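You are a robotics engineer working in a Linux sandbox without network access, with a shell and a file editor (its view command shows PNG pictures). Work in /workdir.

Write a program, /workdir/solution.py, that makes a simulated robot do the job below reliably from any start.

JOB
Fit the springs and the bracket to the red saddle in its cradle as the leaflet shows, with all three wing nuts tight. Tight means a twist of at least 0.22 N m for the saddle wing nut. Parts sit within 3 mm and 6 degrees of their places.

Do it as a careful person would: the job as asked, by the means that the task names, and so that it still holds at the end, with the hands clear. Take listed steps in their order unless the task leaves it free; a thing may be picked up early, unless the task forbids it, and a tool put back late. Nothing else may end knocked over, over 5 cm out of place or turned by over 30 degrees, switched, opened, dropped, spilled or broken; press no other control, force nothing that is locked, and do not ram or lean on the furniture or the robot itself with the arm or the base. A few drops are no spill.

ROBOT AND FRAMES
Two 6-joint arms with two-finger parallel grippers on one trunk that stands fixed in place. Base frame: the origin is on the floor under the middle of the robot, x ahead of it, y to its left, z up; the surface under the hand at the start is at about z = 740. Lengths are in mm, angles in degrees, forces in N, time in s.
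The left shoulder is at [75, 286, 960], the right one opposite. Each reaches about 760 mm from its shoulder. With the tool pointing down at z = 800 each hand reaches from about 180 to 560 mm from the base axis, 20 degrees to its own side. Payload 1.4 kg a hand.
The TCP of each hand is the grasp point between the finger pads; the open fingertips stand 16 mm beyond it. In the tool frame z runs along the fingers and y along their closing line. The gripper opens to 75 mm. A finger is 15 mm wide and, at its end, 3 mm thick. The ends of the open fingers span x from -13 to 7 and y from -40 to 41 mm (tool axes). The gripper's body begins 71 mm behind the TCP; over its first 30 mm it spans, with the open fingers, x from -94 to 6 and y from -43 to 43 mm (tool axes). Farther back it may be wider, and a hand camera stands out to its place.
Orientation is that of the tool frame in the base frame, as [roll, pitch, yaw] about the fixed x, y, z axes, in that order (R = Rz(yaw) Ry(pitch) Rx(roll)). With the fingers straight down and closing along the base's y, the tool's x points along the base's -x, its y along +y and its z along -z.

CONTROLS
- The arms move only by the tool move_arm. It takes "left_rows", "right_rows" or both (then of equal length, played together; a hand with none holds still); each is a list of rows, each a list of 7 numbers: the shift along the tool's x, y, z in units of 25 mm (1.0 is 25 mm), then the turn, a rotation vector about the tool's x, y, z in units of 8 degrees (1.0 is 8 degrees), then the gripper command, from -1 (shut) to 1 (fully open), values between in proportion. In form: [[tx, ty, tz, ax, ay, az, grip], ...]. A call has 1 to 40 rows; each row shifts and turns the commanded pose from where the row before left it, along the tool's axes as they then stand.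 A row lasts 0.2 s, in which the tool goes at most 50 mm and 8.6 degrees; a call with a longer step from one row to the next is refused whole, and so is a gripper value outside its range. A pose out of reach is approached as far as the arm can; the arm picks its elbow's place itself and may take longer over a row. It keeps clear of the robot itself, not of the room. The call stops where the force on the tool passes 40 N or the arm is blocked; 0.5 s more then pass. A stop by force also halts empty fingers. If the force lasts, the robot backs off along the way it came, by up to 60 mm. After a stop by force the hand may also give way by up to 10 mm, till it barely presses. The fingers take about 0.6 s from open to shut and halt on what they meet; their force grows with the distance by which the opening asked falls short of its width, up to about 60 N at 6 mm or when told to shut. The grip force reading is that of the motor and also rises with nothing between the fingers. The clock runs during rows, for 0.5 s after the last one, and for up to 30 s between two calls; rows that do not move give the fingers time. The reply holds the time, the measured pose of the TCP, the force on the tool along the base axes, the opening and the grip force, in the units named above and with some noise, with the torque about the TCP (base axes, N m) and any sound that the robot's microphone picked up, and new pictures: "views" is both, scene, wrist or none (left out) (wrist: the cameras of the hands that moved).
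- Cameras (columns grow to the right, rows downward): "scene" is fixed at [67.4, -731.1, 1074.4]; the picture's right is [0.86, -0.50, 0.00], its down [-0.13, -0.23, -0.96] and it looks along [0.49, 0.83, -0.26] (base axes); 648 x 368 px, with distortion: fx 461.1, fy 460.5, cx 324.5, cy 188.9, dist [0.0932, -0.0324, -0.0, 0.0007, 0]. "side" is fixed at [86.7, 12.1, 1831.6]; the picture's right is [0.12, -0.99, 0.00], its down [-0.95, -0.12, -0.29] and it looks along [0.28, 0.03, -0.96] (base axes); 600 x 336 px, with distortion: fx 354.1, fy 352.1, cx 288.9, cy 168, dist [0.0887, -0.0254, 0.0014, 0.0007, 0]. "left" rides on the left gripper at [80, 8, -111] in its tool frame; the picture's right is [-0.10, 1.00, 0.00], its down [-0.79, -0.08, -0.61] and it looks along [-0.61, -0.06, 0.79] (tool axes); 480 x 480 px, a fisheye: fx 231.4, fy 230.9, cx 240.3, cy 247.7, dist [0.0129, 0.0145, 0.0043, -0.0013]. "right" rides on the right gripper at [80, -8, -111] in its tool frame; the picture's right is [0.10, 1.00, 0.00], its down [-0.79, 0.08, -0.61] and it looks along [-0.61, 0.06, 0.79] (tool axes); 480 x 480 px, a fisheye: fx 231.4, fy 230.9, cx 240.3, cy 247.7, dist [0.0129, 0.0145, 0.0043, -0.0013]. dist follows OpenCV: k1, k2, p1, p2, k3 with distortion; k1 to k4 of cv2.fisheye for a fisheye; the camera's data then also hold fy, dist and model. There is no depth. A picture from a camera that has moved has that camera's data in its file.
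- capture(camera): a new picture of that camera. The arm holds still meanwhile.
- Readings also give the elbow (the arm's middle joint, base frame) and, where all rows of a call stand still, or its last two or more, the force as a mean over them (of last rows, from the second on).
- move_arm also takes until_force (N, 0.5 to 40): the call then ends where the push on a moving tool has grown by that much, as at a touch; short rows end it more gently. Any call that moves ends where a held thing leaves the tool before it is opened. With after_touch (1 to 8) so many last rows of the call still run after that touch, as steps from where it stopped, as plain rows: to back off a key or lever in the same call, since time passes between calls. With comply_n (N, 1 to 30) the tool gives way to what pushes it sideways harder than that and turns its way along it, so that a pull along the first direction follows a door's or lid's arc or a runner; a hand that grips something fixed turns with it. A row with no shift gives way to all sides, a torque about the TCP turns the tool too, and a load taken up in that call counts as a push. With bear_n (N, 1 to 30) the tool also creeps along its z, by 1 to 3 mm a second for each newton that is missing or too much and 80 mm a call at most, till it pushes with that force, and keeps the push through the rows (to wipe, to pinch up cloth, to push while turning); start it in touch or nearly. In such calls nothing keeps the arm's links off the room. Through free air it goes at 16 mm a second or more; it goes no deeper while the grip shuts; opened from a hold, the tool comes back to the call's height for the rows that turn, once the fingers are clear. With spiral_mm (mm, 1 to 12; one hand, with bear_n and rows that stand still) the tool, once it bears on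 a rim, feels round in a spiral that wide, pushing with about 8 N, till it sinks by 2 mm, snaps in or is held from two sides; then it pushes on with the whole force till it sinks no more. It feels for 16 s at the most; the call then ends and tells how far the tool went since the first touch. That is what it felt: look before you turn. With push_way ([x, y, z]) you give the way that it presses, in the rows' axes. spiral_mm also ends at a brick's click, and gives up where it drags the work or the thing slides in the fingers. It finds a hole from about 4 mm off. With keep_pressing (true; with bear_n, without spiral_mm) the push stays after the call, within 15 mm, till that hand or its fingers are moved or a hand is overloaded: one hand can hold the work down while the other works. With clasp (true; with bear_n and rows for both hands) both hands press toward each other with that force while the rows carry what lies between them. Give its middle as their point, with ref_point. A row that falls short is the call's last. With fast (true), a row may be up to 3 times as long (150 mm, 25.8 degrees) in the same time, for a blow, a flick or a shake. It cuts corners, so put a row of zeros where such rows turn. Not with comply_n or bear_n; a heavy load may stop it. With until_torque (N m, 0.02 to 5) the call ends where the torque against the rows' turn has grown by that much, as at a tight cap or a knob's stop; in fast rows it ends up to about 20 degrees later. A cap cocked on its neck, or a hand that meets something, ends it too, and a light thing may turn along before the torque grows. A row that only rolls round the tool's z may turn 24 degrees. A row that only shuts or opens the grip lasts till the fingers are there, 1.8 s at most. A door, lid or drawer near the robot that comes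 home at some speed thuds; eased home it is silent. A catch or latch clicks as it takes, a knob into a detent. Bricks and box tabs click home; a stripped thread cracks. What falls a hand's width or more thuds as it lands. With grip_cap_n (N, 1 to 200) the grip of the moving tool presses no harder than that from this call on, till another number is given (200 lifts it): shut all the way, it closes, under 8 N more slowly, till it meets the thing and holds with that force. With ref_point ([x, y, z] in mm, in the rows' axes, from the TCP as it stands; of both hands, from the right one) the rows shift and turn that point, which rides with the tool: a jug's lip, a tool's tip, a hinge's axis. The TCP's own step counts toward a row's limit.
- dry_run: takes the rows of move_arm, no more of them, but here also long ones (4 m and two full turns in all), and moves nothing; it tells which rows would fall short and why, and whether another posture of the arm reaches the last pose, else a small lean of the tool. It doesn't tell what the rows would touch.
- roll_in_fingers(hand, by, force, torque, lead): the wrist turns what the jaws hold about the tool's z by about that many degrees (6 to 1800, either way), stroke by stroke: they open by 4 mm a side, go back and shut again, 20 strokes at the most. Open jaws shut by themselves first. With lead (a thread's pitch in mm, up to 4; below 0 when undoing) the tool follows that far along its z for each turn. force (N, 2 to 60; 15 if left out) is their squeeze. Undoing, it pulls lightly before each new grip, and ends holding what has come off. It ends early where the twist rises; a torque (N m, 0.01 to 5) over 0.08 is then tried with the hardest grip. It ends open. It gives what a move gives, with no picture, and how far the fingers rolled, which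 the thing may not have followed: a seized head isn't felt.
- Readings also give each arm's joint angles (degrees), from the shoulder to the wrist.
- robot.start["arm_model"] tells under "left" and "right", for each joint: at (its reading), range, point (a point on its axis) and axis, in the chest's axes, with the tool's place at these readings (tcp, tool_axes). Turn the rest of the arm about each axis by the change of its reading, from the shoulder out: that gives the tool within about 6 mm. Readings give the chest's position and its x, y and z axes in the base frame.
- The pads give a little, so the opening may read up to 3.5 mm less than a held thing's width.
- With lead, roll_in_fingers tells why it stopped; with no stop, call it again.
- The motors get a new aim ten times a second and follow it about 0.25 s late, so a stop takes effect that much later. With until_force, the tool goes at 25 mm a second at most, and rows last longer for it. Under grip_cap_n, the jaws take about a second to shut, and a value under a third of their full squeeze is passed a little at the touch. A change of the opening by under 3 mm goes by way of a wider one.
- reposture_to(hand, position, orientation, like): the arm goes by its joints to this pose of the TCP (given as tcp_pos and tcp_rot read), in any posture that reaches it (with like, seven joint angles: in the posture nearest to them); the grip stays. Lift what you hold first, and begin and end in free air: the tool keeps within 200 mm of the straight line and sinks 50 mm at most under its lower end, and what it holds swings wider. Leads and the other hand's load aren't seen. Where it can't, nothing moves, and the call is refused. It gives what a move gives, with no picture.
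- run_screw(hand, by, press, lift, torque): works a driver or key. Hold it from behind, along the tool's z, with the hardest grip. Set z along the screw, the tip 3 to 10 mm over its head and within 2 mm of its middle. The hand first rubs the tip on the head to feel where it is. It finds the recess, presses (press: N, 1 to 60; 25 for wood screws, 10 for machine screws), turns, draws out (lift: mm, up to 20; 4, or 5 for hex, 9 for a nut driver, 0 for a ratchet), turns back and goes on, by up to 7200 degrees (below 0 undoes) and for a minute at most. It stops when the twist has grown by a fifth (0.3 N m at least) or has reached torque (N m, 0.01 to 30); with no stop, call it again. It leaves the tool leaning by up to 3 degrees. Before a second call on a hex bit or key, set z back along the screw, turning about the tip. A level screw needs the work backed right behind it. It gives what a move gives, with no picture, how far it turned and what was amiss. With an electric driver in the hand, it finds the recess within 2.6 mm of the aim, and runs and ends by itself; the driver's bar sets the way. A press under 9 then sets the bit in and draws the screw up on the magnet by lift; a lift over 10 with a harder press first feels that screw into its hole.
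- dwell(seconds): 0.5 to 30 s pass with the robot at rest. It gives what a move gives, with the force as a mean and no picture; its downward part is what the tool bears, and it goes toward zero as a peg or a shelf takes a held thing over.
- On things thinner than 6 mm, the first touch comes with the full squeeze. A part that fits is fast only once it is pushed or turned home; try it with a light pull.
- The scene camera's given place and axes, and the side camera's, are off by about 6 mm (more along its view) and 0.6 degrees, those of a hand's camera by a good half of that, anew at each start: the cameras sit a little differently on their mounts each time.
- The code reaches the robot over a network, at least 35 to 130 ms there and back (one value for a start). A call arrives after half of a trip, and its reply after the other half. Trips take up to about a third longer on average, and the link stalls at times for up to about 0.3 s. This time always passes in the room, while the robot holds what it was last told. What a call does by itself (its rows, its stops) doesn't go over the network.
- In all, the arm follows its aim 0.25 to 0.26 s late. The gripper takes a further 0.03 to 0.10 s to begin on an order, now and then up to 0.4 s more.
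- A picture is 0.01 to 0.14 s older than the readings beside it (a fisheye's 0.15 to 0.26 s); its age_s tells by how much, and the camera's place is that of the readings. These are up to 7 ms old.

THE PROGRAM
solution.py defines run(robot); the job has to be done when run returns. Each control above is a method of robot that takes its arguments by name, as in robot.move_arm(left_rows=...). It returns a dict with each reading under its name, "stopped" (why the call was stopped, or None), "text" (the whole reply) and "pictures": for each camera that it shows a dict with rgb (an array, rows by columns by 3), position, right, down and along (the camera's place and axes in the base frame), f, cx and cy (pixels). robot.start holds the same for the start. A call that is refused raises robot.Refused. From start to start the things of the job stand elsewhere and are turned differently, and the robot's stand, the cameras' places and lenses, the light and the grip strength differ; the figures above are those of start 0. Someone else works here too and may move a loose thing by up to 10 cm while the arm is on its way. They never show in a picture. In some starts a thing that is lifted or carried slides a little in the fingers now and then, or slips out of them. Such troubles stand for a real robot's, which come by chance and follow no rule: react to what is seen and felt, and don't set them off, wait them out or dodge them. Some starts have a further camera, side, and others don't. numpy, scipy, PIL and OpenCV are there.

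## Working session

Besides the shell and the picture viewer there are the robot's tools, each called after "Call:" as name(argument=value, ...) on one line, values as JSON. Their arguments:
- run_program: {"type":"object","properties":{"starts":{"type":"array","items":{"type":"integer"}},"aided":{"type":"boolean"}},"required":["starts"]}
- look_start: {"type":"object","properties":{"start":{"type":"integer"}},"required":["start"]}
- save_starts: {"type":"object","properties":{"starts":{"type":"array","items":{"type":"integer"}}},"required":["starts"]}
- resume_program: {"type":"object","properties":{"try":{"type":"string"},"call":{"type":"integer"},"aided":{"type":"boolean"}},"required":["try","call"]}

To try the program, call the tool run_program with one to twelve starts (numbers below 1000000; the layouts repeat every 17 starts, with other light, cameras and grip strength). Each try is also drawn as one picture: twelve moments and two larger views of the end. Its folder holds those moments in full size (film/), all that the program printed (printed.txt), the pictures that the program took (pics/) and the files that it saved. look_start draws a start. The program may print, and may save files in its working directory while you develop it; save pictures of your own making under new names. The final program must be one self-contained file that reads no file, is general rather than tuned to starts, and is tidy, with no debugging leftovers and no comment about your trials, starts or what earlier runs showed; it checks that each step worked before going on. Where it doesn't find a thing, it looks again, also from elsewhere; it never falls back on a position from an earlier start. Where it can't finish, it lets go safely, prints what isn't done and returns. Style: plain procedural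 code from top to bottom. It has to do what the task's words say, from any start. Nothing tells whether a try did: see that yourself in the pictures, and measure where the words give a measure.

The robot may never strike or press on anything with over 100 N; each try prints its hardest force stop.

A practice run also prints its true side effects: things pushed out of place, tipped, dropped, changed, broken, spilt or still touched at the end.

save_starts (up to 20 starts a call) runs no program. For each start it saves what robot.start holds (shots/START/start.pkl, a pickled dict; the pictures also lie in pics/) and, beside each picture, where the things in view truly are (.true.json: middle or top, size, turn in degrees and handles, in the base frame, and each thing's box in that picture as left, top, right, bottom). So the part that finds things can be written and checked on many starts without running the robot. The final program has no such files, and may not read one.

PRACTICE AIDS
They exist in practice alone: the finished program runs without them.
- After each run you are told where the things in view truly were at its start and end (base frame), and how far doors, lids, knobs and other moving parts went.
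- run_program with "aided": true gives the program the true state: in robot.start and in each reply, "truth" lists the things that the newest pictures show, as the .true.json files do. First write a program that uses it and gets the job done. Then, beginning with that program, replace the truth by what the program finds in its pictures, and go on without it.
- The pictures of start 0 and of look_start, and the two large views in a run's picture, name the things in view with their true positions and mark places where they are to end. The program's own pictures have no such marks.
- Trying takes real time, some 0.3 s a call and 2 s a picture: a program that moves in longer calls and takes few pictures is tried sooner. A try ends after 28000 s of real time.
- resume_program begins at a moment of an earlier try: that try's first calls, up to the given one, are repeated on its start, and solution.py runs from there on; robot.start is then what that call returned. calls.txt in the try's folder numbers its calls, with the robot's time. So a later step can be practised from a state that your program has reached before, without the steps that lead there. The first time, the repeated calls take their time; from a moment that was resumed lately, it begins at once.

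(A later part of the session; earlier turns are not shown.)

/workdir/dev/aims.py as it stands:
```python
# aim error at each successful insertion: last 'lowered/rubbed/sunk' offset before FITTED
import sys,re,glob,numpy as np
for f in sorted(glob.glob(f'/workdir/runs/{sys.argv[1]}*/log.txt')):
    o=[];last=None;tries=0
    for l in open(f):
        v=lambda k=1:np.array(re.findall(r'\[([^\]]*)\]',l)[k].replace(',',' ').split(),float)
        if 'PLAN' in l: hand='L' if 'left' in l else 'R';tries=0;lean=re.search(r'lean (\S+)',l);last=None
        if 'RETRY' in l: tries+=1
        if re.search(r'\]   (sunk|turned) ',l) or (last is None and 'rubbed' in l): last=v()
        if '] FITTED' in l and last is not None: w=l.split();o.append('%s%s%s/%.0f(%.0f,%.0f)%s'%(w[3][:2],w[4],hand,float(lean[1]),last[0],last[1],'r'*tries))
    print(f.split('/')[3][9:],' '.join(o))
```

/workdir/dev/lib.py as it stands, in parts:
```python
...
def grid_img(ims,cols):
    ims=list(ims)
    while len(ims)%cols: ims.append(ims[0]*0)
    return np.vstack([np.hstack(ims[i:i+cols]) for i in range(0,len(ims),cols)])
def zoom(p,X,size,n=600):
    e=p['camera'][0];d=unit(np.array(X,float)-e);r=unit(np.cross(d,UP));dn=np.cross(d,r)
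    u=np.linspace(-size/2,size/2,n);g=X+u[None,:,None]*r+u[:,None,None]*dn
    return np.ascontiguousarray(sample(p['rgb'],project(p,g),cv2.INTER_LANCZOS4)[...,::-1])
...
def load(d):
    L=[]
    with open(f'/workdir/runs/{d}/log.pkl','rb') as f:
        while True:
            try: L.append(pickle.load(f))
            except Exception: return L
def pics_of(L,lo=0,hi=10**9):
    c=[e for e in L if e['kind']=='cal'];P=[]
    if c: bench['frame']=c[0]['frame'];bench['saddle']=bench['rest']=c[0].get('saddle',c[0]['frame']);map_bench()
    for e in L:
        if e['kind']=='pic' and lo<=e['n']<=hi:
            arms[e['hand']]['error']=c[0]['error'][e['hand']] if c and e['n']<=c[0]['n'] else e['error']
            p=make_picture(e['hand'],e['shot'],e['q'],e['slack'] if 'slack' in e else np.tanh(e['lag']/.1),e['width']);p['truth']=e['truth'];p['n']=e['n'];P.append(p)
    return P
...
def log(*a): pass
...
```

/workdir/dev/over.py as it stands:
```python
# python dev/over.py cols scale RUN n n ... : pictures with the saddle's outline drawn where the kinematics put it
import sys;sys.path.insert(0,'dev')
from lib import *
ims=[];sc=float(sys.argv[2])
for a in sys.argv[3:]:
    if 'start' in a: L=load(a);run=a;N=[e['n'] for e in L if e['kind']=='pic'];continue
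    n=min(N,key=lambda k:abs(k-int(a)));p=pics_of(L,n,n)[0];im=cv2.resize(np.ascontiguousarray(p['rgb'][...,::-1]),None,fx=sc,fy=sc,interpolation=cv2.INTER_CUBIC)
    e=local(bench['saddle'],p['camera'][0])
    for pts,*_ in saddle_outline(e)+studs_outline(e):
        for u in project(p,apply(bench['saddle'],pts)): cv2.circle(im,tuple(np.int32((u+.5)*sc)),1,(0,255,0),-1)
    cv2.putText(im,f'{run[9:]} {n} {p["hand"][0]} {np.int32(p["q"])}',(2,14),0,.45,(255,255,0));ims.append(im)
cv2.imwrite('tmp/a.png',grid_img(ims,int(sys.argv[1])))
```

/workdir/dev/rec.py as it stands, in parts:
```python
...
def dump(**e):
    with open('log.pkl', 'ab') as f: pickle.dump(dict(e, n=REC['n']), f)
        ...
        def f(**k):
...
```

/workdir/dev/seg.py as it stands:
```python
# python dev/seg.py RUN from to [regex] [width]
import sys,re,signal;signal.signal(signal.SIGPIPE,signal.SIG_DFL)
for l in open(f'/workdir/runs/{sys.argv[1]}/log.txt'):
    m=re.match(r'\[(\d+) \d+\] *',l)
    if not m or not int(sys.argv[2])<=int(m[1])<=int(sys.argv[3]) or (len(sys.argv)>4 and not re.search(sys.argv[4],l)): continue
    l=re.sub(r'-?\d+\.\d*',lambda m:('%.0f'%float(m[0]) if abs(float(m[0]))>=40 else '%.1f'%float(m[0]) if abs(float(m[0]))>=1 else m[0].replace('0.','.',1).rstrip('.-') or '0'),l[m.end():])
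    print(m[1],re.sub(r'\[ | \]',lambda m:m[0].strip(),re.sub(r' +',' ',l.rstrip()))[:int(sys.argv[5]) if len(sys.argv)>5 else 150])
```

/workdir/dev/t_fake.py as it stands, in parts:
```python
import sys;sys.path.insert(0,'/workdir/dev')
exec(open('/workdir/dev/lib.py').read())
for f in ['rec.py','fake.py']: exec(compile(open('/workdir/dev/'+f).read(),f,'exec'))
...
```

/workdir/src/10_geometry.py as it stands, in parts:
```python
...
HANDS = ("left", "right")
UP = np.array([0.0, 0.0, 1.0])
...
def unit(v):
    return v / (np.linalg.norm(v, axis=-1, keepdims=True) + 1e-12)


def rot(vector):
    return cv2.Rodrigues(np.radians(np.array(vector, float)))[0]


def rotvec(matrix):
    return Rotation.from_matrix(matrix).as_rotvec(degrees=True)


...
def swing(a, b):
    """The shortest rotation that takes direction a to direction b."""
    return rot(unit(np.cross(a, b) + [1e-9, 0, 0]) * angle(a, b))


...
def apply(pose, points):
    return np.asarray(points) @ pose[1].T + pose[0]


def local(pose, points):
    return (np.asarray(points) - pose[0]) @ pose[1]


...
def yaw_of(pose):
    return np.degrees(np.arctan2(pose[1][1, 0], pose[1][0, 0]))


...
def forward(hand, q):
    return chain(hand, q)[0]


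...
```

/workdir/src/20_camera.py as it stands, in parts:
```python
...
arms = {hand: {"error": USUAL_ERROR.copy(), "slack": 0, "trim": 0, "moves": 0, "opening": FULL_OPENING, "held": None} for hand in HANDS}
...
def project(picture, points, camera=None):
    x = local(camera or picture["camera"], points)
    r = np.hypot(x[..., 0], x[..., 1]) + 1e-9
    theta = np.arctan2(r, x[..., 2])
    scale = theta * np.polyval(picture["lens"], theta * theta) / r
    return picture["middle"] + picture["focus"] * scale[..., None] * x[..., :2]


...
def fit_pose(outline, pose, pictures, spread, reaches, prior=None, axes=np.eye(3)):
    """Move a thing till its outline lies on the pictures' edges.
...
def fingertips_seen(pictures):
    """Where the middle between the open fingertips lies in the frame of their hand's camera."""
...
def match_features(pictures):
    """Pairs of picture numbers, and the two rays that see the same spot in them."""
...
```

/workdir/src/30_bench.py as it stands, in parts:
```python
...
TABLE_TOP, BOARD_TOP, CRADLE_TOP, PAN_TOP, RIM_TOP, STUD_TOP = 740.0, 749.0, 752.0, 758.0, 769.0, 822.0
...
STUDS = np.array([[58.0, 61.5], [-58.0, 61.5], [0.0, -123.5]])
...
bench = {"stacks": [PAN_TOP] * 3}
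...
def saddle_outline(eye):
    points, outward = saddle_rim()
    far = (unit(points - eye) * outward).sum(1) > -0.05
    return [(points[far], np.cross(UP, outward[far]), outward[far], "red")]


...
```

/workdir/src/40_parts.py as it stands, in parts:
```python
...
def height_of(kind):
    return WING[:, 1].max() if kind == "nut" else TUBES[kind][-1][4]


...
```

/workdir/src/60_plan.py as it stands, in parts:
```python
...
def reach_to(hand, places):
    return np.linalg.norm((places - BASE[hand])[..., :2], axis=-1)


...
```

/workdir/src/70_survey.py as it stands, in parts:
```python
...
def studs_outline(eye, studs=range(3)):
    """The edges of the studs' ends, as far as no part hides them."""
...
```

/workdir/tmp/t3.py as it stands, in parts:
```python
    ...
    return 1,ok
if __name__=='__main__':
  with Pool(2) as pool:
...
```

```bash
cd /workdir; cat > dev/studset.py <<'EOF'
# pre-insertion pictures with the truth-derived place of the stud in the picture's own (kinematic) frame
import sys,re;sys.path.insert(0,'dev')
from lib import *
out=[]
for run in sorted(os.listdir('runs')):
    if run[:3] not in sys.argv[1:]: continue
    L=load(run);states=[e for e in L if e['kind']=='state'];pend=[];cur=None
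    for l in open(f'runs/{run}/log.txt'):
        m=re.match(r'\[(\d+) ',l)
        if not m: continue
        n=int(m[1]);w=l.split()
        if 'PUT ON' in l: cur=(w[4],int(w[5]))
        if 'PLAN' in l: cur=None
        if '  held' in l and cur and 'TRUE' in l:
            p=pics_of(L,n,n)[0];st=[e for e in states if e['n']<=n][-1]
            miss=np.array(eval(re.search(r'TRUE (\[.*?\])',l)[1]),float)
            s0=apply(st['bench']['rest'],[*STUDS[cur[1]],STUD_TOP])
            # true stud: a pad that sits on it now or in the nearest picture that shows one
            c=[(abs(e['n']-n),t['centre']) for e in L if e['kind']=='pic' for t in e['truth'] or [] if t['name']=='rubber pad' and t['foot_top_z'][0]<760 and np.linalg.norm(np.array(t['centre'][:2])-s0[:2])<9]
            if not c or min(c)[0]>120: continue
            p.pop('smooth');p.pop('truth')
            out.append(dict(run=run,n=n,pic=p,kind=cur[0],stud=cur[1],bench=st['bench'],want=np.r_[min(c)[1][:2],822]-miss,miss=miss))
pickle.dump(out,open('tmp/studset.pkl','wb'));print(len(out))
EOF
python dev/studset.py 013; cat > tmp/c2.py <<'EOF'
import sys;sys.path.insert(0,'dev')
from lib import *
D=pickle.load(open('tmp/studset.pkl','rb'));R={};seen=set()
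for d in D:
    key=(d['run'],d['kind'],d['stud'],d['pic']['hand'])
    if key in seen: continue
    seen.add(key)
    p=d['pic'];p['smooth']=cv2.GaussianBlur(np.uint16(p["rgb"])*128,(0,0),0.6);bench.update(d['bench']);s=np.r_[STUDS[d['stud']],822]
    full=lambda e:saddle_outline(e)+studs_outline(e)
    V={'none':(bench['rest'],1)}
    V['stud']=fit_pose(lambda e:studs_outline(e,[d['stud']]),bench['rest'],[p],[1,1,.6,1e-3,1e-3,1e-3],[5,3,2,1.5])
    V['t3']=fit_pose(full,bench['rest'],[p],[3,3,3,1e-3,1e-3,.5],[10,8,6,4,3,2,1.5])
    V['6']=fit_pose(full,bench['rest'],[p],[3,3,3,.5,.5,.7],[10,8,6,4,3,2,1.5])
    for k,(pose,sup) in V.items(): R.setdefault(k,[]).append(np.r_[apply(pose,s)-d['want'],sup])
    if np.linalg.norm(R['6'][-1][:2])>2.5 or np.linalg.norm(R['none'][-1][:2])>3.5: print(d['run'][9:],d['n'],d['kind'],d['stud'],p['hand'][0],*[R[k][-1].round(1) for k in V],rotvec(V['6'][0][1]).round(1))
for k,v in R.items(): v=np.array(v);print(k,len(v),'mean',v.mean(0),'sd',v.std(0),'xy pct',np.percentile(np.linalg.norm(v[:,:2],axis=1),[50,80,95,100]))
EOF
python tmp/c2.py
```

```text
129
204 136 pad 0 l [-4.1 -0.2 -0.   1. ] [-4.  -0.3 -0.1  0.5] [-4.4 -0.3  1.   0.6] [-4.7  0.   0.9  0.6] [-0.2 -0.4 -0.2]
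204 220 pad 2 l [-4.6  2.2  0.   1. ] [-5.2  2.3 -0.7  0.7] [-5.1  2.1  1.5  0.6] [-5.8  2.5  1.6  0.6] [ 0.  -0.1 -1.4]
204 323 spring 0 l [ 3.7  0.1 -3.   1. ] [ 2.1 -0.1 -3.3  0.5] [ 0.8  0.2 -2.6  0.6] [ 0.6  0.3 -2.8  0.6] [-0.2 -0.2 -0.5]
206 79 pad 0 l [-5.9  2.2  1.   1. ] [-6.1  2.7  0.5  0.6] [-4.9  2.2  1.4  0.6] [-4.8  2.1  1.4  0.6] [0.1 0.5 0.5]
206 152 pad 1 r [-5.3 -2.9 -2.   1. ] [-5.2 -2.6 -1.7  0.5] [-3.5 -1.7 -2.   0.5] [-3.  -1.4 -1.5  0.6] [-0.1  0.4 -0. ]
208 79 pad 0 l [-5.1  2.4  2.   1. ] [-5.1  2.4  1.8  0.6] [-4.2  2.3  1.5  0.6] [-4.3  2.4  1.5  0.6] [-0.1  0.2 -0.3]
208 109 pad 1 r [-2.8 -3.4 -4.   1. ] [-3.9 -2.3 -3.8  0.3] [-5.7 -3.6 -1.5  0.5] [-7.8 -6.2 -1.7  0.6] [ 0.4 -0.2  0.4]
208 137 pad 2 r [ 7.1 -1.3  1.   1. ] [ 7.  -0.1  1.6  0.4] [7.9 0.1 2.6 0.6] [8.8 0.2 2.7 0.7] [0.1 0.3 0.1]
208 214 pad 2 l [-1.9  0.7  0.   1. ] [-1.8  1.1 -0.5  0.6] [-2.9  2.1  0.4  0.6] [-3.4  3.1  0.9  0.6] [-0.3  0.   0. ]
208 259 spring 0 l [ 3.9 -2.5  8.   1. ] [ 3.4 -1.9  7.9  0.6] [ 2.4 -2.   6.8  0.6] [ 2.7 -1.9  6.6  0.7] [-0.2 -0.  -0.2]
208 326 spring 1 r [-6.8 -3.7 -0.   1. ] [-6.6 -4.  -0.1  0.6] [-8.5 -5.   0.8  0.6] [-7.9 -4.9  1.3  0.6] [0.1 0.3 0. ]
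209 107 pad 1 l [-1.6  0.1  4.   1. ] [-1.9 -1.2  3.8  0.6] [-3.  -1.5  3.5  0.6] [-2.7 -1.3  3.4  0.6] [-0.3  0.2 -0.8]
209 300 spring 0 l [-3.9  2.6  3.   1. ] [-2.7  2.8  3.1  0.6] [-2.9  1.9  1.4  0.5] [-2.7  2.2  1.1  0.5] [-0.2  0.4 -0.9]
210 178 pad 2 r [-4.9 -2.7 -2.   1. ] [-5.  -2.2 -0.9  0.4] [-6.3 -2.2 -0.2  0.5] [-5.2 -2.  -0.5  0.6] [0.2 0.3 0.3]
210 205 spring 0 l [-2.5  1.7  0.   1. ] [-2.6  2.2 -0.3  0.7] [-2.9  1.7  0.4  0.6] [-2.7  2.   0.3  0.6] [-0.1  0.3  0.1]
210 255 spring 1 l [-2.3  4.  -5.   1. ] [-2.   2.9 -4.6  0.7] [-2.3  3.2 -4.   0.7] [-2.3  3.2 -3.8  0.7] [0.1 0.1 0. ]
213 216 pad 0 l [-3.4  9.8  2.   1. ] [-3.4  9.3  2.2  0.6] [-3.7  9.3  3.2  0.6] [-3.4  9.2  3.   0.6] [-0.   0.2 -0.1]
213 248 pad 1 r [-0.1 -1.8 -5.   1. ] [-1.2 -0.5 -4.9  0.6] [-3.2 -2.4 -0.8  0.6] [-3.7 -3.3 -0.2  0.6] [0.3 0.2 0.1]
217 89 pad 0 l [-4.4  1.5  2.   1. ] [-4.5  1.8  1.9  0.8] [-3.4  1.3  1.5  0.6] [-3.4  1.5  1.5  0.6] [-0.1  0.2  0.3]
217 257 pad 2 r [-5.4  1.9 -4.   1. ] [-5.2  1.2 -3.7  0.5] [-5.6  1.3 -1.2  0.5] [-4.8  1.2 -1.3  0.6] [0.3 0.1 0.3]
217 366 spring 1 r [-6.8 -1.9 -4.   1. ] [-6.4 -1.9 -3.8  0.6] [-7.  -2.2 -2.1  0.6] [-7.2 -2.5 -0.8  0.7] [ 0.3  0.4 -0. ]
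217 445 spacer 2 r [3.7 0.8 0.  1. ] [ 2.4  1.  -0.3  0.6] [-0.3 -0.6  1.4  0.6] [ 0.  -0.4  0.5  0.6] [ 0.2 -0.1  0.6]
217 663 cup 0 l [-3.4  0.1  2.   1. ] [-3.3  0.4  1.9  0.7] [-3.5  0.7  1.8  0.6] [-3.5  0.8  1.8  0.6] [-0.1  0.   0.4]
217 694 cup 1 l [-2.8  2.   0.   1. ] [-1.7  1.6  0.6  0.8] [-2.4  2.5  1.2  0.6] [-2.4  2.8  1.5  0.6] [-0.2  0.1 -0.6]
217 962 washer 2 r [-5.6  1.1 -3.   1. ] [-5.6  1.5 -3.   0.2] [-7.3  0.7  1.1  0.5] [-5.5 -0.   0.4  0.7] [ 0.4  0.1 -0.4]
217 1009 nut 0 l [-2.9 -3.3  4.   1. ] [-2.8 -3.1  4.1  0.6] [-2.9 -3.   4.1  0.4] [-2.8 -3.   4.   0.4] [-0.   0.2 -0.5]
218 111 pad 0 l [-4.6  5.7  2.   1. ] [-3.7  5.4  2.   0.5] [-4.6  5.7  3.5  0.5] [-3.9  4.8  2.9  0.6] [ 0.1  0.3 -0.6]
218 290 spring 0 l [-5.9 10.   3.   1. ] [-5.5  9.6  3.   0.6] [-6.   9.6  3.7  0.5] [-5.8  9.9  3.2  0.6] [-0.1  0.4 -1.2]
218 410 cup 0 l [-4.8  6.   2.   1. ] [-4.3  6.1  2.2  0.7] [-5.3  6.8  3.   0.4] [-5.1  6.5  2.7  0.4] [-0.2 -0.1 -0.3]
218 485 cup 1 l [-2.3 -2.6  1.   1. ] [-1.5 -2.5  1.5  0.8] [-2.5 -4.1  0.5  0.7] [-2.  -3.3  0.7  0.7] [-0.1  0.2 -0.1]
218 537 bracket 2 l [-2.1 -1.1  0.   1. ] [-2.4 -0.5 -0.1  0.8] [-2.6 -0.6  0.4  0.4] [-2.7 -0.5  0.5  0.4] [-0.1  0.1 -1.2]
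218 605 washer 1 l [-0.6 -2.1  3.   1. ] [-0.8 -1.9  3.   0.6] [-1.9 -2.4  3.6  0.6] [-1.6 -2.2  3.7  0.6] [-0.1  0.2 -1. ]
218 728 nut 0 l [-1.8 -2.6  4.   1. ] [-1.6 -3.4  3.8  0.8] [-2.5 -5.3  6.2  0.6] [-2.3 -5.1  5.9  0.7] [ 0.   0.2 -1.5]
219 90 pad 0 l [-4.   4.2 -1.   1. ] [-3.5  4.1 -0.4  0.6] [-3.7  2.7  0.6  0.5] [-3.5  2.9  0.4  0.5] [-0.2  0.1 -0.2]
219 397 spring 0 l [-3.  -2.4  6.   1. ] [-1.9 -1.2  6.1  0.4] [-3.4 -0.2  5.7  0.6] [-3.3 -0.2  5.7  0.6] [-0.1  0.2  0.7]
219 421 spring 1 l [-6.  -5.8  1.   1. ] [-6.4 -5.5  0.5  0.6] [-5.5 -4.5  1.3  0.7] [-5.6 -4.7  1.8  0.7] [-0.   0.2  0.7]
220 77 pad 0 l [-3.9  2.7  1.   1. ] [-4.5  3.   0.5  0.5] [-3.6  1.3  2.   0.6] [-3.4  1.5  1.9  0.6] [-0.2  0.1 -0.2]
220 105 pad 1 l [-1.8  6.8  0.   1. ] [-1.6  6.3  0.4  0.6] [-2.   6.   2.   0.4] [-2.4  7.4  1.6  0.5] [-0.4 -0.1 -0.6]
220 187 pad 2 r [-1.9  1.2 -2.   1. ] [-2.  -0.4 -1.9  0.7] [-4.   0.   0.4  0.7] [-3.9 -0.2  0.2  0.6] [ 0.1 -0.1 -0. ]
220 228 spring 0 r [-4.4 -2.9  0.   1. ] [-4.8 -3.2 -0.5  0.7] [-4.6 -3.2  2.   0.5] [-4.7 -3.1  1.9  0.6] [-0.3  0.1  0.1]
none 70 mean [-1.71  0.16  0.56  1.  ] sd [2.76 2.9  2.81 0.  ] xy pct [ 3.02  5.61  7.72 11.61]
stud 70 mean [-1.79  0.32  0.55  0.62] sd [2.53 2.72 2.77 0.13] xy pct [ 2.32  5.66  7.6  11.07]
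t3 70 mean [-2.27  0.08  1.52  0.58] sd [2.53 2.78 2.56 0.08] xy pct [ 3.24  5.67  8.3  11.33]
6 70 mean [-2.15  0.15  1.49  0.61] sd [2.56 2.88 2.5  0.07] xy pct [ 3.14  5.54  9.09 11.47]
```

```bash
cd /workdir; cat > tmp/c3.py <<'EOF'
import sys;sys.path.insert(0,'dev')
from lib import *
KIND={'pad':'rubber pad','spring':'coil spring','cup':'spring cup','washer':'saddle washer','nut':'saddle wing nut'}
D=pickle.load(open('tmp/studset.pkl','rb'));ims=[]
for d in D:
    if (d['run'][9:],d['n']) not in [('206',79),('213',216),('218',111),('218',410),('220',105),('217',1009)]: continue
    L=load(d['run']);p=pics_of(L,d['n'],d['n'])[0];k=d['kind']
    t=min([t for t in p['truth'] if t['name']==KIND[k]],key=lambda t:np.linalg.norm(t['centre']-p['tool'][0]))
    e=[e for e in L if e['kind']=='pic' and e['n']==d['n']][0]
    c=np.array(t['centre'],float);bel=c-d['miss']
    print(d['run'],d['n'],k,'box',t['box'],'true px',project(p,c),'bel px',project(p,bel),'in tool: true',local(p['tool'],c),'bel',local(p['tool'],bel),'age',e['shot'].get('age_s'),'cam',arms[p['hand']]['error'][18:21])
    im=zoom(p,bel,70,420);ims.append(im)
print(t)
cv2.imwrite('tmp/a.png',grid_img(ims,3))
EOF
rm -f tmp/a.png; python tmp/c3.py; python dev/seg.py 013_start213 202 231
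```

```text
202 found pad [390 -299 746] tilt .00 sup .65 area 456 rough 18.1
202 found pad [362 -168 756] tilt .00 sup .58 area 542 rough 20.8
202 found spacer [301 -233 764] tilt .54 sup .78 area 344 rough 10.2
202 found spring [526 -149 769] tilt .00 sup .59 area 682 rough 117
202 found nut [307 45 752] tilt .00 sup .62 area 111 rough 15.1
202 found washer [529 -199 750] tilt .00 sup .70 area 216 rough 10.0
202 PLAN pad 0 [362 -168 756] tilt .00 left grip 9.8 lean 22.5 w 32 True 14.1
204 loose pad [.99 -1.5 0] sup .86 TRUE [1, 4, -1] z749 t0/0
208 down [.34 -.85 3.9] [.1 1.6 8.6] trim [-.1 .22 .1 -.35 .01 -.13]
210 shut 29.7 32 [-1.6 -2.0 4.4] [1.1 -1.2 2.4]
211 lifted [-.11 .42 23.8] [-.6 .9 -.6]
212 held pad w 29.7 sup .59 [-5.8 -.15 1.7] [.86 -1.6 -.3] TRUE [-1, 9, 3] z769 t5/1
212 PUT ON pad 0 4.5 [-9.0 43 76 49 19.7 61]
216 held pad w 29.5 sup .71 [.36 .07 -1.0] [.89 -.21 .24] TRUE [-3, 9, 2] z831 t17/22
216 saddle [-.04 -.19 -.24] .05 sup .62
219 landed [2.8 -.54 -2.7] [.6 -.1 -.5] trim [-.03 -.05 -.09 -.08 -.1 -.1]
220 level [-8.7 0 -10.2] [-2.1 1.0 0]
221 sunk [3.0 -6.8 -11.8] [-2.6 1.1 -.6]
222 lowered [3.1 -6.9 5.7] [.2 -1.2 .2] 29.3
223 rubbed [2.5 -6.5 .27] [-.7 -.6 -.7] 29.3
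223 lowered [2.5 -6.5 .27] [-.7 -.6 -.7] 29.3
231 saddle [.64 -.26 0] .29 sup .52
231 FITTED pad 0 [-.62 .11 .14] tilt 1.8 sup .80 TRUE [1, -1, -1] z758 t0/2
231 PLAN pad 1 [390 -299 746] tilt .00 right grip 8.8 lean 40 w 32 True 11.8Traceback (most recent call last):
  File "/workdir/tmp/c3.py", line 11, in <module>
    print(d['run'],d['n'],k,'box',t['box'],'true px',project(p,c),'bel px',project(p,bel),'in tool: true',local(p['tool'],c),'bel',local(p['tool'],bel),'age',e['shot'].get('age_s'),'cam',arms[p['hand']]['error'][18:21])
                                  ~^^^^^^^
KeyError: 'box'
```

View /workdir/tmp/a.png

```text
The path /workdir/tmp/a.png does not exist. Please provide a valid path.
```

```bash
cd /workdir; cat > tmp/c4.py <<'EOF'
import sys,re;sys.path.insert(0,'dev')
from lib import *
for run in sorted(os.listdir('runs')):
    if run[:3] not in sys.argv[1:]: continue
    o={'left':[],'right':[]};c=[e for e in load(run) if e['kind']=='cal'][0]
    for l in open(f'runs/{run}/log.txt'):
        v=lambda k=1:np.array(re.findall(r'\[([^\]]*)\]',l)[k].replace(',',' ').split(),float)
        if 'PLAN' in l and 'lean' in l: hand='left' if 'left' in l else 'right';lean=float(re.search(r'lean (\S+)',l)[1]);kind=l.split()[3];r=reach_to(hand,v())
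        if '  down' in l and kind in('pad','washer'): o[hand].append('%.0f/%.0f:%.1f(%.0f)'%(r,lean,v()[2],v(2)[2]))
    for h in o: print(run[9:],h[0],c['error'][h][18:21].round(1),*o[h][:7])
EOF
python tmp/c4.py 013
```

```text
204 l [1.2 1.8 1.5] 355/12:2.0(6) 475/10:1.6(4) 470/12:2.1(5)
204 r [-0.   0.6 -1.3] 604/38:0.7(4)
206 l [-3.1 -0.6  4.6] 324/20:3.7(10)
206 r [-3.7 -3.7  4.4] 551/32:-2.2(3) 494/15:-0.3(4) 365/15:3.2(8) 367/15:2.8(9) 367/15:2.5(11)
208 l [-0.3  4.2  5.3] 369/12:3.6(7) 455/15:1.1(6)
208 r [-4.6  2.6  5.7] 552/45:-0.1(4) 651/42:-2.0(4) 651/42:3.1(1)
209 l [-0.7 -0.5  4.5] 378/5:3.1(7) 487/8:3.2(6)
209 r [-3.3  1.2 -1.1] 557/30:-0.7(4)
210 l [-4.  -0.4  1.7] 470/5:3.4(5) 469/5:3.2(6) 509/10:1.6(7) 471/5:3.0(6)
210 r [-0.5 -2.6 -1.1] 469/5:-1.1(5) 391/5:-0.1(4) 670/45:-2.2(2) 382/22:0.8(9) 488/32:1.1(5)
213 l [-1.6 -3.8  4. ] 557/22:3.9(9)
213 r [-4.  -1.6  0.5] 416/5:1.3(5) 542/52:0.3(4) 330/40:2.9(7) 330/40:0.2(2) 330/40:0.2(1) 330/40:-0.5(0) 330/40:0.4(1)
217 l [-4.4  0.1  4.2] 389/20:3.2(10) 334/20:2.0(8) 625/42:0.6(5) 330/5:1.5(4) 575/32:3.2(5) 537/32:2.8(5) 540/32:3.0(4)
217 r [ 2.6 -2.3  1.3] 676/48:3.5(0) 480/8:0.5(7) 395/32:3.0(7)
218 l [ 6.1  2.  -4.7] 237/5:4.7(0) 565/22:5.6(6) 425/5:4.0(6) 239/5:2.9(12) 465/5:3.8(4) 395/5:3.8(6) 415/25:3.3(7)
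218 r [ 7.4  0.8 -1.9] 650/45:-1.4(4)
219 l [0.7 0.2 6. ] 598/30:0.8(4) 446/5:4.9(6)
219 r [-1.1  2.8  0.9] 665/48:-3.4(1)
220 l [-0.8  0.1 -0.5] 317/12:2.4(8) 610/35:2.9(9) 431/5:0.6(6)
220 r [-0.1  1.6  2.6] 332/28:1.0(13)
```

```bash
cd /workdir; cat > tmp/c3.py <<'EOF'
import sys;sys.path.insert(0,'dev')
from lib import *
KIND={'pad':'rubber pad','spring':'coil spring','cup':'spring cup','washer':'saddle washer','nut':'saddle wing nut','spacer':'nose spacer'}
D=pickle.load(open('tmp/studset.pkl','rb'));seen=set();run=None;R={};OUT=[]
for d in D:
    k=d['kind'];key=(d['run'],k,d['stud'],d['pic']['hand'])
    if key in seen or k=='bracket': continue
    seen.add(key)
    if d['run']!=run: run=d['run'];L=load(run)
    p=pics_of(L,d['n'],d['n'])[0];bench.update(d['bench']);s=np.r_[STUDS[d['stud']],822]
    t=min([t for t in p['truth'] if t['name']==KIND[k]],key=lambda t:np.linalg.norm(t['centre']-p['tool'][0]))
    pose,sup=fit_pose(lambda e:saddle_outline(e)+studs_outline(e),bench['rest'],[p],[3,3,3,.5,.5,.7],[10,8,6,4,3,2,1.5])
    bel=np.array(t['centre'],float)-d['miss'];tr=bel+apply(pose,s)-d['want']
    sight=unit(tr-p['camera'][0]);cl=p['tool'][1][:,1];best=(None,0)
    for sg in (-1,1):
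      for yw in ((0,90) if k=='nut' else (0,)):
        Rm=rot(sg*t['tilt']*cl)@rot((yaw_of(p['tool'])+yw)*UP)
        for g in (tr,bel):
            f=fit_pose(partial(part_outline,k),(g-Rm[:,2]*height_of(k)/2,Rm),[p],[5,5,15,2,2,2],[6,4,3,2,1.5,1.5,1.5],axes=swing(UP,sight))
            if f[1]>best[1]: best=f
    c=apply(best[0],UP*height_of(k)/2);ax=best[0][1][:,2]
    tips=apply(p['tool'],[[5.6,0,16],[-6.5,0,16]]);under=lambda c:((tips-c)@ax).min()+height_of(k)/2
    R.setdefault(k,[]).append([(c-tr)@sight,(bel-tr)@sight])
    print(run[9:],d['n'],k,p['hand'][0],'depth err: free %.1f believed %.1f | tips over underside: true %.1f free %.1f bel %.1f sup %.2f'%(*R[k][-1],under(tr),under(c),under(bel),best[1])) if k in('pad','washer') else 0
    OUT.append(dict(d,true=tr,fit=best[0],saddle=pose))
for k,v in R.items(): print(k,len(v),np.mean(v,0),np.std(v,0))
pickle.dump(OUT,open('tmp/heldset.pkl','wb'))
EOF
python tmp/c3.py | sed 's/depth err: //; s/tips over underside: //'
```

```text
204 136 pad l free 5.2 believed 4.5 | true 0.0 free 3.2 bel 2.6 sup 0.85
204 164 pad l free 1.4 believed 2.6 | true -1.4 free 0.7 bel 1.5 sup 0.88
204 220 pad l free 8.3 believed 6.4 | true -1.2 free 4.4 bel 2.7 sup 0.93
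206 79 pad l free 4.1 believed 5.4 | true -0.8 free 1.4 bel 2.3 sup 0.90
206 152 pad r free 5.2 believed 3.2 | true 2.5 free 3.3 bel 2.4 sup 0.86
208 79 pad l free 7.1 believed 5.0 | true 1.0 free 5.7 bel 4.2 sup 0.95
208 109 pad r free 13.8 believed 9.8 | true -1.7 free 2.0 bel 0.7 sup 0.85
208 137 pad r free 10.2 believed -9.2 | true 1.1 free 3.5 bel -1.0 sup 0.80
208 214 pad l free 6.8 believed 4.5 | true -1.0 free 2.7 bel 1.5 sup 0.86
209 80 pad l free 5.5 believed 5.0 | true -0.9 free 3.9 bel 3.5 sup 0.81
209 107 pad l free 5.3 believed 4.0 | true 1.8 free 5.1 bel 4.3 sup 0.77
209 136 pad r free 4.7 believed 0.4 | true 1.3 free 4.3 bel 2.4 sup 0.91
210 98 pad l free 3.8 believed 5.5 | true -2.8 free 1.0 bel 2.6 sup 0.90
210 145 pad l free 1.7 believed 3.0 | true 1.2 free 1.7 bel 2.9 sup 0.81
210 178 pad r free 10.3 believed 5.5 | true 0.8 free 3.9 bel 2.6 sup 0.83
210 471 washer l free 1.8 believed -0.4 | true -2.3 free -0.3 bel -2.2 sup 0.77
210 529 washer l free 0.8 believed 3.4 | true 0.1 free 0.9 bel 3.1 sup 0.79
210 559 washer r free 7.1 believed -0.5 | true 0.5 free 3.9 bel 1.4 sup 0.64
213 216 pad l free 3.1 believed 10.2 | true -3.3 free -1.3 bel 2.4 sup 0.82
213 248 pad r free 5.0 believed 4.9 | true 0.2 free 1.5 bel 1.8 sup 0.89
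217 89 pad l free 3.2 believed 4.0 | true -0.1 free 1.9 bel 2.6 sup 0.94
217 213 pad l free 2.7 believed 2.3 | true -0.4 free 1.9 bel 1.3 sup 0.90
217 257 pad r free 12.3 believed 4.9 | true 1.7 free 3.2 bel 2.5 sup 0.72
217 885 washer l free -6.5 believed -0.6 | true 1.0 free -1.2 bel 1.4 sup 0.78
217 915 washer l free 1.8 believed 2.0 | true 0.4 free 2.6 bel 2.8 sup 0.70
217 962 washer r free -3.2 believed 5.5 | true 0.5 free -0.8 bel 2.7 sup 0.80
218 111 pad l free 2.7 believed 6.3 | true 0.1 free 2.8 bel 4.9 sup 0.88
218 187 pad l free -1.1 believed 1.8 | true 1.8 free 1.9 bel 4.4 sup 0.77
218 261 pad l free 4.1 believed 5.2 | true -1.2 free 2.6 bel 3.7 sup 0.94
218 578 washer l free 1.7 believed 6.3 | true -1.3 free 0.5 bel 4.1 sup 0.80
218 605 washer l free 1.3 believed 4.2 | true 2.0 free 2.4 bel 4.5 sup 0.74
218 682 washer l free 1.0 believed 3.3 | true -1.2 free 0.5 bel 2.1 sup 0.69
219 90 pad l free 10.0 believed 4.4 | true 1.2 free 5.7 bel 3.4 sup 0.77
219 257 pad l free 3.2 believed 3.9 | true -2.2 free 1.2 bel 1.9 sup 0.68
219 293 pad r free 13.9 believed 1.4 | true 0.5 free 3.5 bel 1.5 sup 0.70
220 77 pad l free 5.1 believed 4.1 | true -0.1 free 3.7 bel 3.0 sup 0.94
220 105 pad l free 7.0 believed 7.8 | true -1.3 free 2.2 bel 2.9 sup 0.84
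220 187 pad r free 4.9 believed 3.7 | true 0.2 free 2.6 bel 1.8 sup 0.89
pad 29 [5.85 4.15] [3.61 3.29]
spring 15 [6.99 3.76] [4.48 3.96]
spacer 4 [ 0.43 -0.41] [0.56 0.65]
cup 6 [5.85 4.58] [2.93 1.89]
washer 9 [0.64 2.59] [3.54 2.49]
nut 4 [-2.75  3.78] [1.81 4.15]
```

```bash
cd /workdir
python dev/seg.py 013_start220 340 379 "" 135 | grep -v "found [^c]"; echo; python dev/seg.py 013_start218 396 442 "" 135 | tail -9; echo;  python dev/seg.py 013_start217 708 730 "" 135| grep -v found;  python dev/seg.py 013_start218 501 523 "" 135| grep -v found; echo; python dev/seg.py 013_start217 759 842 "PLAN|loose|down|shut|held|found washer" 135
```

```text
340 saddle [1.6 -.28 0] .06 sup .28
340 FITTED spacer 2 [.24 2.4 1.6] tilt 1.3 sup .56 TRUE [0, -1, 0] z766 t0/1
340 PLAN cup 0 [296 -194 745] tilt .00 left grip 10.4 lean 25.0 w 31.0 True 14.6
341 TEXT left hand out of reach, approached as far as the arm can: row 19 (row 19: the arm would meet the robot's body; short by 9.0 mm and
342 LOOK [296 -194 745]
352 found cup [297 -194 745] tilt .00 sup .42 area 464 rough 25.2
352 PLAN cup 0 [297 -194 745] tilt .00 left grip 10.4 lean 25.0 w 31.0 True 14.6
354 TEXT left hand out of reach, approached as far as the arm can: row 33 (row 33: the arm would meet the robot's body; short by 8.0 mm and
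355 LOOK [297 -194 745]
366 found cup [297 -194 745] tilt .00 sup .42 area 469 rough 26.3
366 PLAN cup 0 [297 -194 745] tilt .00 left grip 10.4 lean 25.0 w 31.0 True 14.6
368 TEXT left hand out of reach, approached as far as the arm can: row 33 (row 33: the arm would meet the robot's body; short by 5.0 mm and
369 LOOK [297 -194 745]
379 found cup [296 -195 745] tilt .00 sup .39 area 469 rough 27.7
379 PLAN cup 0 [296 -195 745] tilt .00 left grip 10.4 lean 22.5 w 31.0 True 14.7

430 level [3.5 1.4 -8.8] [-4.3 1.6 2.9]
431 sunk [-2.8 2.4 -9.5] [-1.4 2.0 7.8]
432 lowered [-2.8 1.6 13.4] [-3.5 2.5 11.1] 28.4
433 rubbed [-2.6 1.5 13.1] [-4.1 3.0 11.8] 28.4
433 lowered [-2.6 1.5 13.1] [-4.1 3.0 11.8] 28.4
434 rubbed [-2.2 1.7 13.3] [-3.5 2.7 8.9] 28.4
442 saddle [.92 -.27 0] -.11 sup .34
442 FITTED cup 0 [.49 .05 -.28] tilt 2.6 sup .35 TRUE [-17, 28, -40] z758 t180/3
442 PLAN cup 1 [542 -182 745] tilt .00 right grip 10.3 lean 15.0 w 31.0 False 8.8

708 saddle [.04 .37 0] .07 sup .51
708 FITTED cup 1 [-.58 -.13 1.6] tilt 1.5 sup .68 TRUE [2, -2, -1] z799 t0/2
708 PLAN bracket 2 [467 479 777] tilt .00 left grip 10.3 lean 27.5 w 22.4 True 14.3
710 loose bracket [.21 .57 0] sup .70 TRUE [2, -3, 0] z740 t0/0
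713 down [.46 -.1 -.43] [-.2 -.7 -.1] trim [.12 .19 -.31 -.01 .11 .18]
715 shut 21.2 22.4 [.96 .2 .16] [-.8 -.4 -.1]
716 lifted [-.69 -.78 25.4] [.3 0 -5.2]
717 held bracket w 21.2 sup .77 [.19 .24 1.3] [.59 .83 -.07] TRUE [0, -3, 1] z764 t1/2
717 PUT ON bracket 2 3.9 [-20.6 38.1 84 32.4 -3.4 -3.7]
718 STOPPED stopped in row 9 (left hand): the held thing left the tool; the commanded pose is now the measured one
719 LOST
722 LOOK [517 377 850]
501 saddle [-.19 -.46 0] -1.2 sup .50
501 FITTED cup 1 [-.48 .54 .66] tilt 1.0 sup .70 TRUE [0, -2, 0] z799 t0/1
501 PLAN bracket 2 [437 565 777] tilt .00 left grip 11.2 lean 5.0 w 22.4 True 15.9
503 loose bracket [.32 1.3 0] sup .70 TRUE [1, -2, 0] z740 t0/0
506 down [1.4 .58 1.9] [1.3 -.6 -.4] trim [.02 .2 -.24 .06 .05 -.01]
508 shut 21.2 22.4 [1.0 .35 2.2] [.4 .5 -.4]
509 lifted [-.48 -.57 25.1] [0 -.4 -4.9]
510 held bracket w 21.2 sup .77 [-.54 -.56 1.1] [-.21 1.3 .29] TRUE [-1, -1, 0] z760 t1/1
510 PUT ON bracket 2 4.8 [-8.2 24.4 102 47 -5.6 -51]
511 STOPPED stopped in row 13 (left hand): the held thing left the tool; the commanded pose is now the measured one
512 LOST
515 LOOK [441 440 841]

759 PLAN washer 0 [408 -157 750] tilt .00 left grip 5.8 lean 32.5 w 22 True 9.4
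761 loose washer [-.62 -.86 0] sup .79 TRUE [2, 2, 0] z749 t0/0
768 down [1.3 -1.3 3.2] [-.2 1.8 4.7] trim [-.17 -.04 .23 -.17 -.03 0]
770 shut .00 22 [1.1 -1.6 3.6] [.3 -.8 .8]
783 PLAN washer 0 [411 -107 750] tilt .00 left grip 5.8 lean 32.5 w 22 True 9.4
787 loose washer [-.09 .79 0] sup .34 TRUE [6, 9, 0] z749 t0/0
794 down [-.58 -.43 2.8] [-1.2 3.3 5.0] trim [-.13 .19 -.45 .07 -.07 -.14]
796 shut .00 22 [-1.6 .17 3.2] [-2.2 1.3 .8]
810 found washer [399 -121 750] tilt .00 sup .40 area 138 rough 20.9
810 found washer [413 -91 750] tilt .00 sup .41 area 135 rough 27.6
810 PLAN washer 0 [399 -121 750] tilt .00 left grip 5.8 lean 32.5 w 22 True 9.4
814 loose washer [-1.4 -.89 0] sup .41 TRUE [2, 1, 0] z749 t0/0
818 down [1.2 -3.0 3.0] [-1.2 .3 4.2] trim [0 .05 -.28 -.27 .01 -.03]
820 shut .00 22 [2.3 -4.0 3.9] [.1 .4 .5]
833 found washer [417 -81 752] tilt 4.4 sup .53 area 179 rough 33.9
842 found washer [389 -101 750] tilt .00 sup .35 area 127 rough 20.1
842 found washer [417 -80 753] tilt 4.6 sup .59 area 199 rough 21.7
842 PLAN washer 0 [417 -80 753] tilt 4.6 left grip 8.3 lean 25.0 w 22 False 9.6
```

```bash
cd /workdir; grep -h "TEXT" runs/013_*/log.txt | cut -c1-250 | sed 's/^\[[0-9 ]*\] //' | sed 's/[0-9.]\+/N/g' | sort | uniq -c | sort -rn | head; python - <<'EOF'
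import sys;sys.path.insert(0,'dev')
from lib import *
for r,ns in (('013_start220',(340,341,342,355)),('013_start217',(716,718,719)),('013_start218',(509,511,512))):
    for e in load(r):
        if e['kind']=='move' and e['n'] in ns: print(r,e['n'],e['hand'],e['q'],forward(e['hand'],e['q'])[0],e['force'],e['width'])
EOF
python dev/seg.py 013_start219 115 310 "PLAN|RAKE|landed|raked|found pad|STOP|PUT|shut|held|down" 130
```

```text
     30 TEXT left hand out of reach, approached as far as the arm can: row N (row N: the arm would meet the robot's body; short by N mm and N degrees)
      4 TEXT right hand out of reach, approached as far as the arm can: row N (row N: the arm would meet the other arm; short by N mm and N degrees)
      4 TEXT left hand out of reach, approached as far as the arm can: row N (row N: the arm would meet the other arm; short by N mm and N degrees)
      1 TEXT right hand out of reach, approached as far as the arm can: row N (row N: joint N at its end (N is at the shoulder); short by N mm and N degrees)
013_start220 342 left [-68.02  60.47  52.83  46.46 -18.79 -44.43] [ 289.4 -203.2  811. ] [ 0.  -0.3 -0.1] 45.1
013_start220 355 left [-67.69  60.21  53.41  45.89 -18.71 -44.5 ] [ 292.1 -202.2  810.8] [-0.5  0.6 -0.2] 45.1
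013_start217 716 left [25.21 37.74 99.02 22.78 13.3  28.32] [466.6 471.6 792.4] [ 0.3  0.  -5.2] 21.2
013_start217 719 left [10.69 29.76 92.13 31.67  8.96 18.53] [514.7 373.5 876.8] [-1.3 -0.3  0. ] 0.0
013_start218 509 left [32.25 49.31 75.01 53.6   3.94 81.72] [431.  571.9 800.6] [ 0.  -0.4 -4.9] 21.2
013_start218 512 left [17.41 33.58 83.44 56.43  0.61 33.32] [437.3 441.8 878.9] [1.5 0.2 0.1] 0.0
115 PLAN pad 1 [326 -57 753] tilt 178 left grip 9.1 lean 55 w 32 False -17.6
126 PLAN pad 1 [732 -231 746] tilt .00
126 RAKE pad [732 -231 746] [13.8 87 25.3 30.4 47 102] [10.8 -10.4 4.1]
140 found pad [730 -234 746] tilt .00 sup .27 area 228 rough 22.3
140 PLAN pad 1 [730 -234 746] tilt .00
140 RAKE pad [730 -234 746] [13.6 86 29.0 28.5 47 102] [10.7 -10.5 4.1]
149 landed [-78 -23.6 -11.1] [-16.1 4.5 16.6]
150 raked [-81 -16.1 -12.1] [3.9 -3.9 5.0]
162 found pad [732 -231 746] tilt .00 sup .26 area 419 rough 52
162 PLAN pad 1 [732 -231 746] tilt .00
162 RAKE pad [732 -231 746] [9.8 80 36.2 15.1 13.8 -6.0] [9.0 -.64 8.1]
168 landed [.97 -.43 1.5] [-3.7 -.7 .2]
169 raked [-60 2.8 -11.5] [3.0 .1 -1.5]
182 found pad [723 -232 746] tilt .00 sup .34 area 422 rough 30.8
182 PLAN pad 1 [723 -232 746] tilt .00
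182 RAKE pad [723 -232 746] [14.1 78 46 5.3 26.0 -27.9] [8.7 -2.2 8.3]
186 landed [.69 -.08 -.88] [-1.5 -.9 1.1]
187 raked [-57 12.0 -12.3] [1.8 -.3 .1]
199 found pad [722 -230 746] tilt .00 sup .22 area 364 rough 50
240 found pad [327 -57 756] tilt .00 sup .69 area 566 rough 12.4
240 found pad [721 -229 746] tilt .00 sup .40 area 205 rough 27.1
240 PLAN pad 1 [327 -57 756] tilt .00 left grip 11.2 lean 5.0 w 32 True 16.8
248 down [1.2 -1.7 4.9] [-.4 .1 6.4] trim [-.17 1.0 .29 -.15 .38 -.28]
250 shut 30.7 32 [.34 -.56 5.8] [-1.3 .4 1.4]
252 held pad w 30.7 sup .65 [-.55 -.07 -4.4] [-.33 -2.3 0] TRUE [5, 2, -2] z770 t5/2
252 PUT ON pad 1 5.5 [-2.1 22.2 111 42 -1.4 -78]
257 held pad w 30.7 sup .75 [.11 -.18 .02] [-.17 .44 .14] TRUE [3, -3, 3] z827 t23/23
264 landed [3.5 .23 -2.5] [1.3 0 1.1] trim [.11 -.03 -.04 .22 .08 .07]
277 PLAN pad 2 [721 -229 746] tilt .00 right grip 2.3 lean 48 w 32 True 4.6
285 down [-.99 -.53 -3.4] [-1.4 -.3 .7] trim [.11 .5 -.16 .42 .05 .02]
287 shut 28.3 32 [-1.3 -.56 -3.4] [-.1 .1 .3]
290 held pad w 28.3 sup .56 [-.22 .13 6.6] [.23 3.3 -.46] TRUE [1, -3, 4] z760 t2/4
290 PUT ON pad 2 1.8 [44 36.9 103 -10.0 5.8 2.7]
293 held pad w 28.3 sup .61 [-.61 -.04 1.5] [.14 2.5 -.03] TRUE [2, -1, -1] z824 t24/19
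297 landed [2.8 -.16 -1.5] [.1 -.2 .6] trim [.03 .1 -.08 -.24 .18 0]
300 STOPPED stopped in row 11 (right hand): the force on the tool passed its limit at 40 N (the readings are from after the stop); the
302 STOPPED stopped in row 4 (right hand): the force on the tool passed its limit at 45 N (the readings are from after the stop); the 
304 STOPPED stopped in row 3 (right hand): the force on the tool passed its limit at 42 N (the readings are from after the stop); the 
309 held pad w 28.3 sup .59 [-.53 -.01 1.3] [-.19 2.6 .08] TRUE [2, 0, -1] z830 t26/22
```

```bash
cd /workdir; python - <<'EOF'
import sys;sys.path.insert(0,'dev')
from lib import *
LAY=pickle.load(open('tmp/layouts.pkl','rb'))
for i in range(17):
    o=[]
    for t in LAY[i]:
        c=np.array(t['centre']);r=min(reach_to(h,c) for h in HANDS)
        if 'block' not in t['name'] and (r>640 or t['tilt']>12): o.append('%s r%.0f%s'%(t['name'].split()[-1],r,' t%d'%t['tilt'] if t['tilt']>3 else ''))
    print(i,'; '.join(o))
E=[]
for r in sorted(os.listdir('runs')):
    if r[:3] in('012','013','007'):
        with open(f'runs/{r}/log.pkl','rb') as f:
            try:
                while True:
                    e=pickle.load(f)
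                    if e['kind']=='cal': E+=list(e['error'].values());break
            except Exception: pass
E=np.array(E);print(len(E),'mean',E.mean(0),'\nsd',E.std(0),'\nshift x',np.sort(E[:,24]).round())
EOF
grep -B2 "other arm" runs/013_*/log.txt | grep -v found | cut -c1-150 | head -12
```

```text
0 pad r604 t28; spring r701; cup r653
1 pad r334 t19; spring r701; spacer r502 t69; nut r362 t42; nut r717
2 spacer r678; nut r309 t120
3 washer r437 t41; pad r605 t32; washer r390 t24; spring r236 t90; cup r672; nut r436 t85
4 pad r655; spring r681; nut r416 t15
5 spring r560 t57; nut r653
6 pad r673; washer r383 t33; nut r698
7 spring r622 t90; spacer r681
8 pad r712; spring r641; nut r246 t120
9 cup r531 t43; nut r675
10 pad r308 t29; washer r289 t24
11 pad r674; spring r577 t57; cup r674; spring r426 t90
12 pad r731; spring r722
13 pad r679; spring r697
14 washer r413 t29; pad r655; nut r435 t17
15 pad r682; cup r682
16 spring r714
54 mean [ 0.01 -0.46  0.03  0.56 -0.13  0.14  0.    0.06  0.05  0.44  1.05  0.    0.14  0.02  0.    0.    0.07  0.05  0.23 -0.    0.98 -0.11 -0.07 -0.16  3.45 -0.5   3.  ] 
sd [ 0.3   0.24  0.35  2.32  1.39  2.64  0.    0.01  0.01  0.04  0.14  0.    0.01  0.01  0.    0.    0.01  0.01  3.17  2.35  3.14  0.16  0.25  0.22 10.31  3.4   2.57] 
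shift x [-17. -14. -13. -13. -13. -12. -11. -11. -10. -10. -10.  -9.  -3.  -3.  -1.  -0.  -0.  -0.  -0.   0.   0.   1.   1.   2.   3.   3.   5.   5.   5.   7.   7.   8.   8.   8.   8.   9.  10.  10.  10.
  10.  11.  11.  12.  12.  13.  14.  14.  15.  15.  15.  16.  16.  26.  29.]
runs/013_start219/log.txt-[116 306] LOOK [326.2  -57.25 753.  ]
runs/013_start219/log.txt-[117 308] TEXT left hand out of reach, approached as far as the arm can: row 2 (row 2: the arm would meet the robot's body; 
runs/013_start219/log.txt:[118 312] TEXT right hand out of reach, approached as far as the arm can: row 15 (row 15: the arm would meet the other arm; 
runs/013_start219/log.txt:[120 314] TEXT left hand out of reach, approached as far as the arm can: row 1 (row 1: the arm would meet the other arm; sho
runs/013_start219/log.txt-[123 322] TEXT left hand out of reach, approached as far as the arm can: row 1 (row 1: the arm would meet the robot's body; 
runs/013_start219/log.txt:[124 326] TEXT right hand out of reach, approached as far as the arm can: row 18 (row 18: the arm would meet the other arm; 
runs/013_start219/log.txt:[125 327] TEXT left hand out of reach, approached as far as the arm can: row 1 (row 1: the arm would meet the other arm; sho
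runs/013_start219/log.txt:[126 329] TEXT right hand out of reach, approached as far as the arm can: row 2 (row 2: the arm would meet the other arm; sh
runs/013_start219/log.txt-[126 329] PLAN pad 1 [ 731.61 -230.67  746.5 ] tilt 0.00
runs/013_start219/log.txt-[126 329] RAKE pad [ 731.61 -230.67  746.5 ] [ 13.81  87.31  25.32  30.38  47.27 102.33] [ 10.77 -10.44   4.08]
runs/013_start219/log.txt:[127 333] TEXT left hand out of reach, approached as far as the arm can: row 2 (row 2: the arm would meet the other arm; sho
runs/013_start219/log.txt:[128 336] TEXT right hand out of reach, approached as far as the arm can: row 7 (row 7: the arm would meet the other arm; sh
```

```bash
cd /workdir; cat > dev/calx.py <<'EOF'
# calibration study: survey + work pictures, touch heights as a check
import sys,re;sys.path.insert(0,'/workdir/dev')
exec(open('/workdir/dev/lib.py').read())
def prep(run,hi=800):
    f=f'tmp/calx_{run}.pkl'
    if os.path.exists(f): return pickle.load(open(f,'rb'))
    L=load(run);c=[e for e in L if e['kind']=='cal'][0];P=pics_of(L,0,hi);S=[p for p in P if p['n']<=c['n']];K=[]
    for p in P[len(S):]:
        if p['q'][2]>42 and all(k['hand']!=p['hand'] or np.abs(k['q']-p['q']).max()>10 for k in S+K): K.append(p)
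    A=S+K[:45];m=match_features(A);moves={e['n']:e for e in L if e['kind']=='move'};T=[]
    tips={h:fingertips_seen([p for p in S if p['hand']==h]) for h in HANDS}
    for l in open(f'runs/{run}/log.txt'):
        v=lambda k=1:np.array(re.findall(r'\[([^\]]*)\]',l)[k].replace(',',' ').split(),float)
        if 'PLAN' in l and 'lean' in l: kind=l.split()[3];z=v()[2]-height_of(kind)/2;ok='tilt 0.00' in l and kind in('pad','washer','cup')
        if '  down' in l and ok and v(2)[2]>3:
            e=moves[int(v(0)[0])];T.append((e['hand'],e['q'],z,v(2)[2]));ok=False
    d=dict(P=[{k:p[k] for k in('hand','q','slack','n')} for p in A],ns=len(S),m=m,T=T,tips=tips,cal=c)
    pickle.dump(d,open(f,'wb'));return d
RUNS=[r for r in sorted(os.listdir('runs')) if r[:3]=='013']
if __name__=='__main__':
    for r in RUNS[int(sys.argv[1])::2]: d=prep(r);print(r,len(d['P']),len(d['m'][0]),len(d['T']))
EOF
export OMP_NUM_THREADS=1 OPENBLAS_NUM_THREADS=1; python dev/calx.py 0 & python dev/calx.py 1; wait
```

```text
013_start206 42 11867 5
013_start209 73 16283 3
013_start213 58 16582 5
013_start218 73 17459 11
013_start220 73 19024 4
013_start204 73 34362 3
013_start208 73 19926 4
013_start210 73 20725 10
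013_start217 73 16547 12
013_start219 73 16521 2
```

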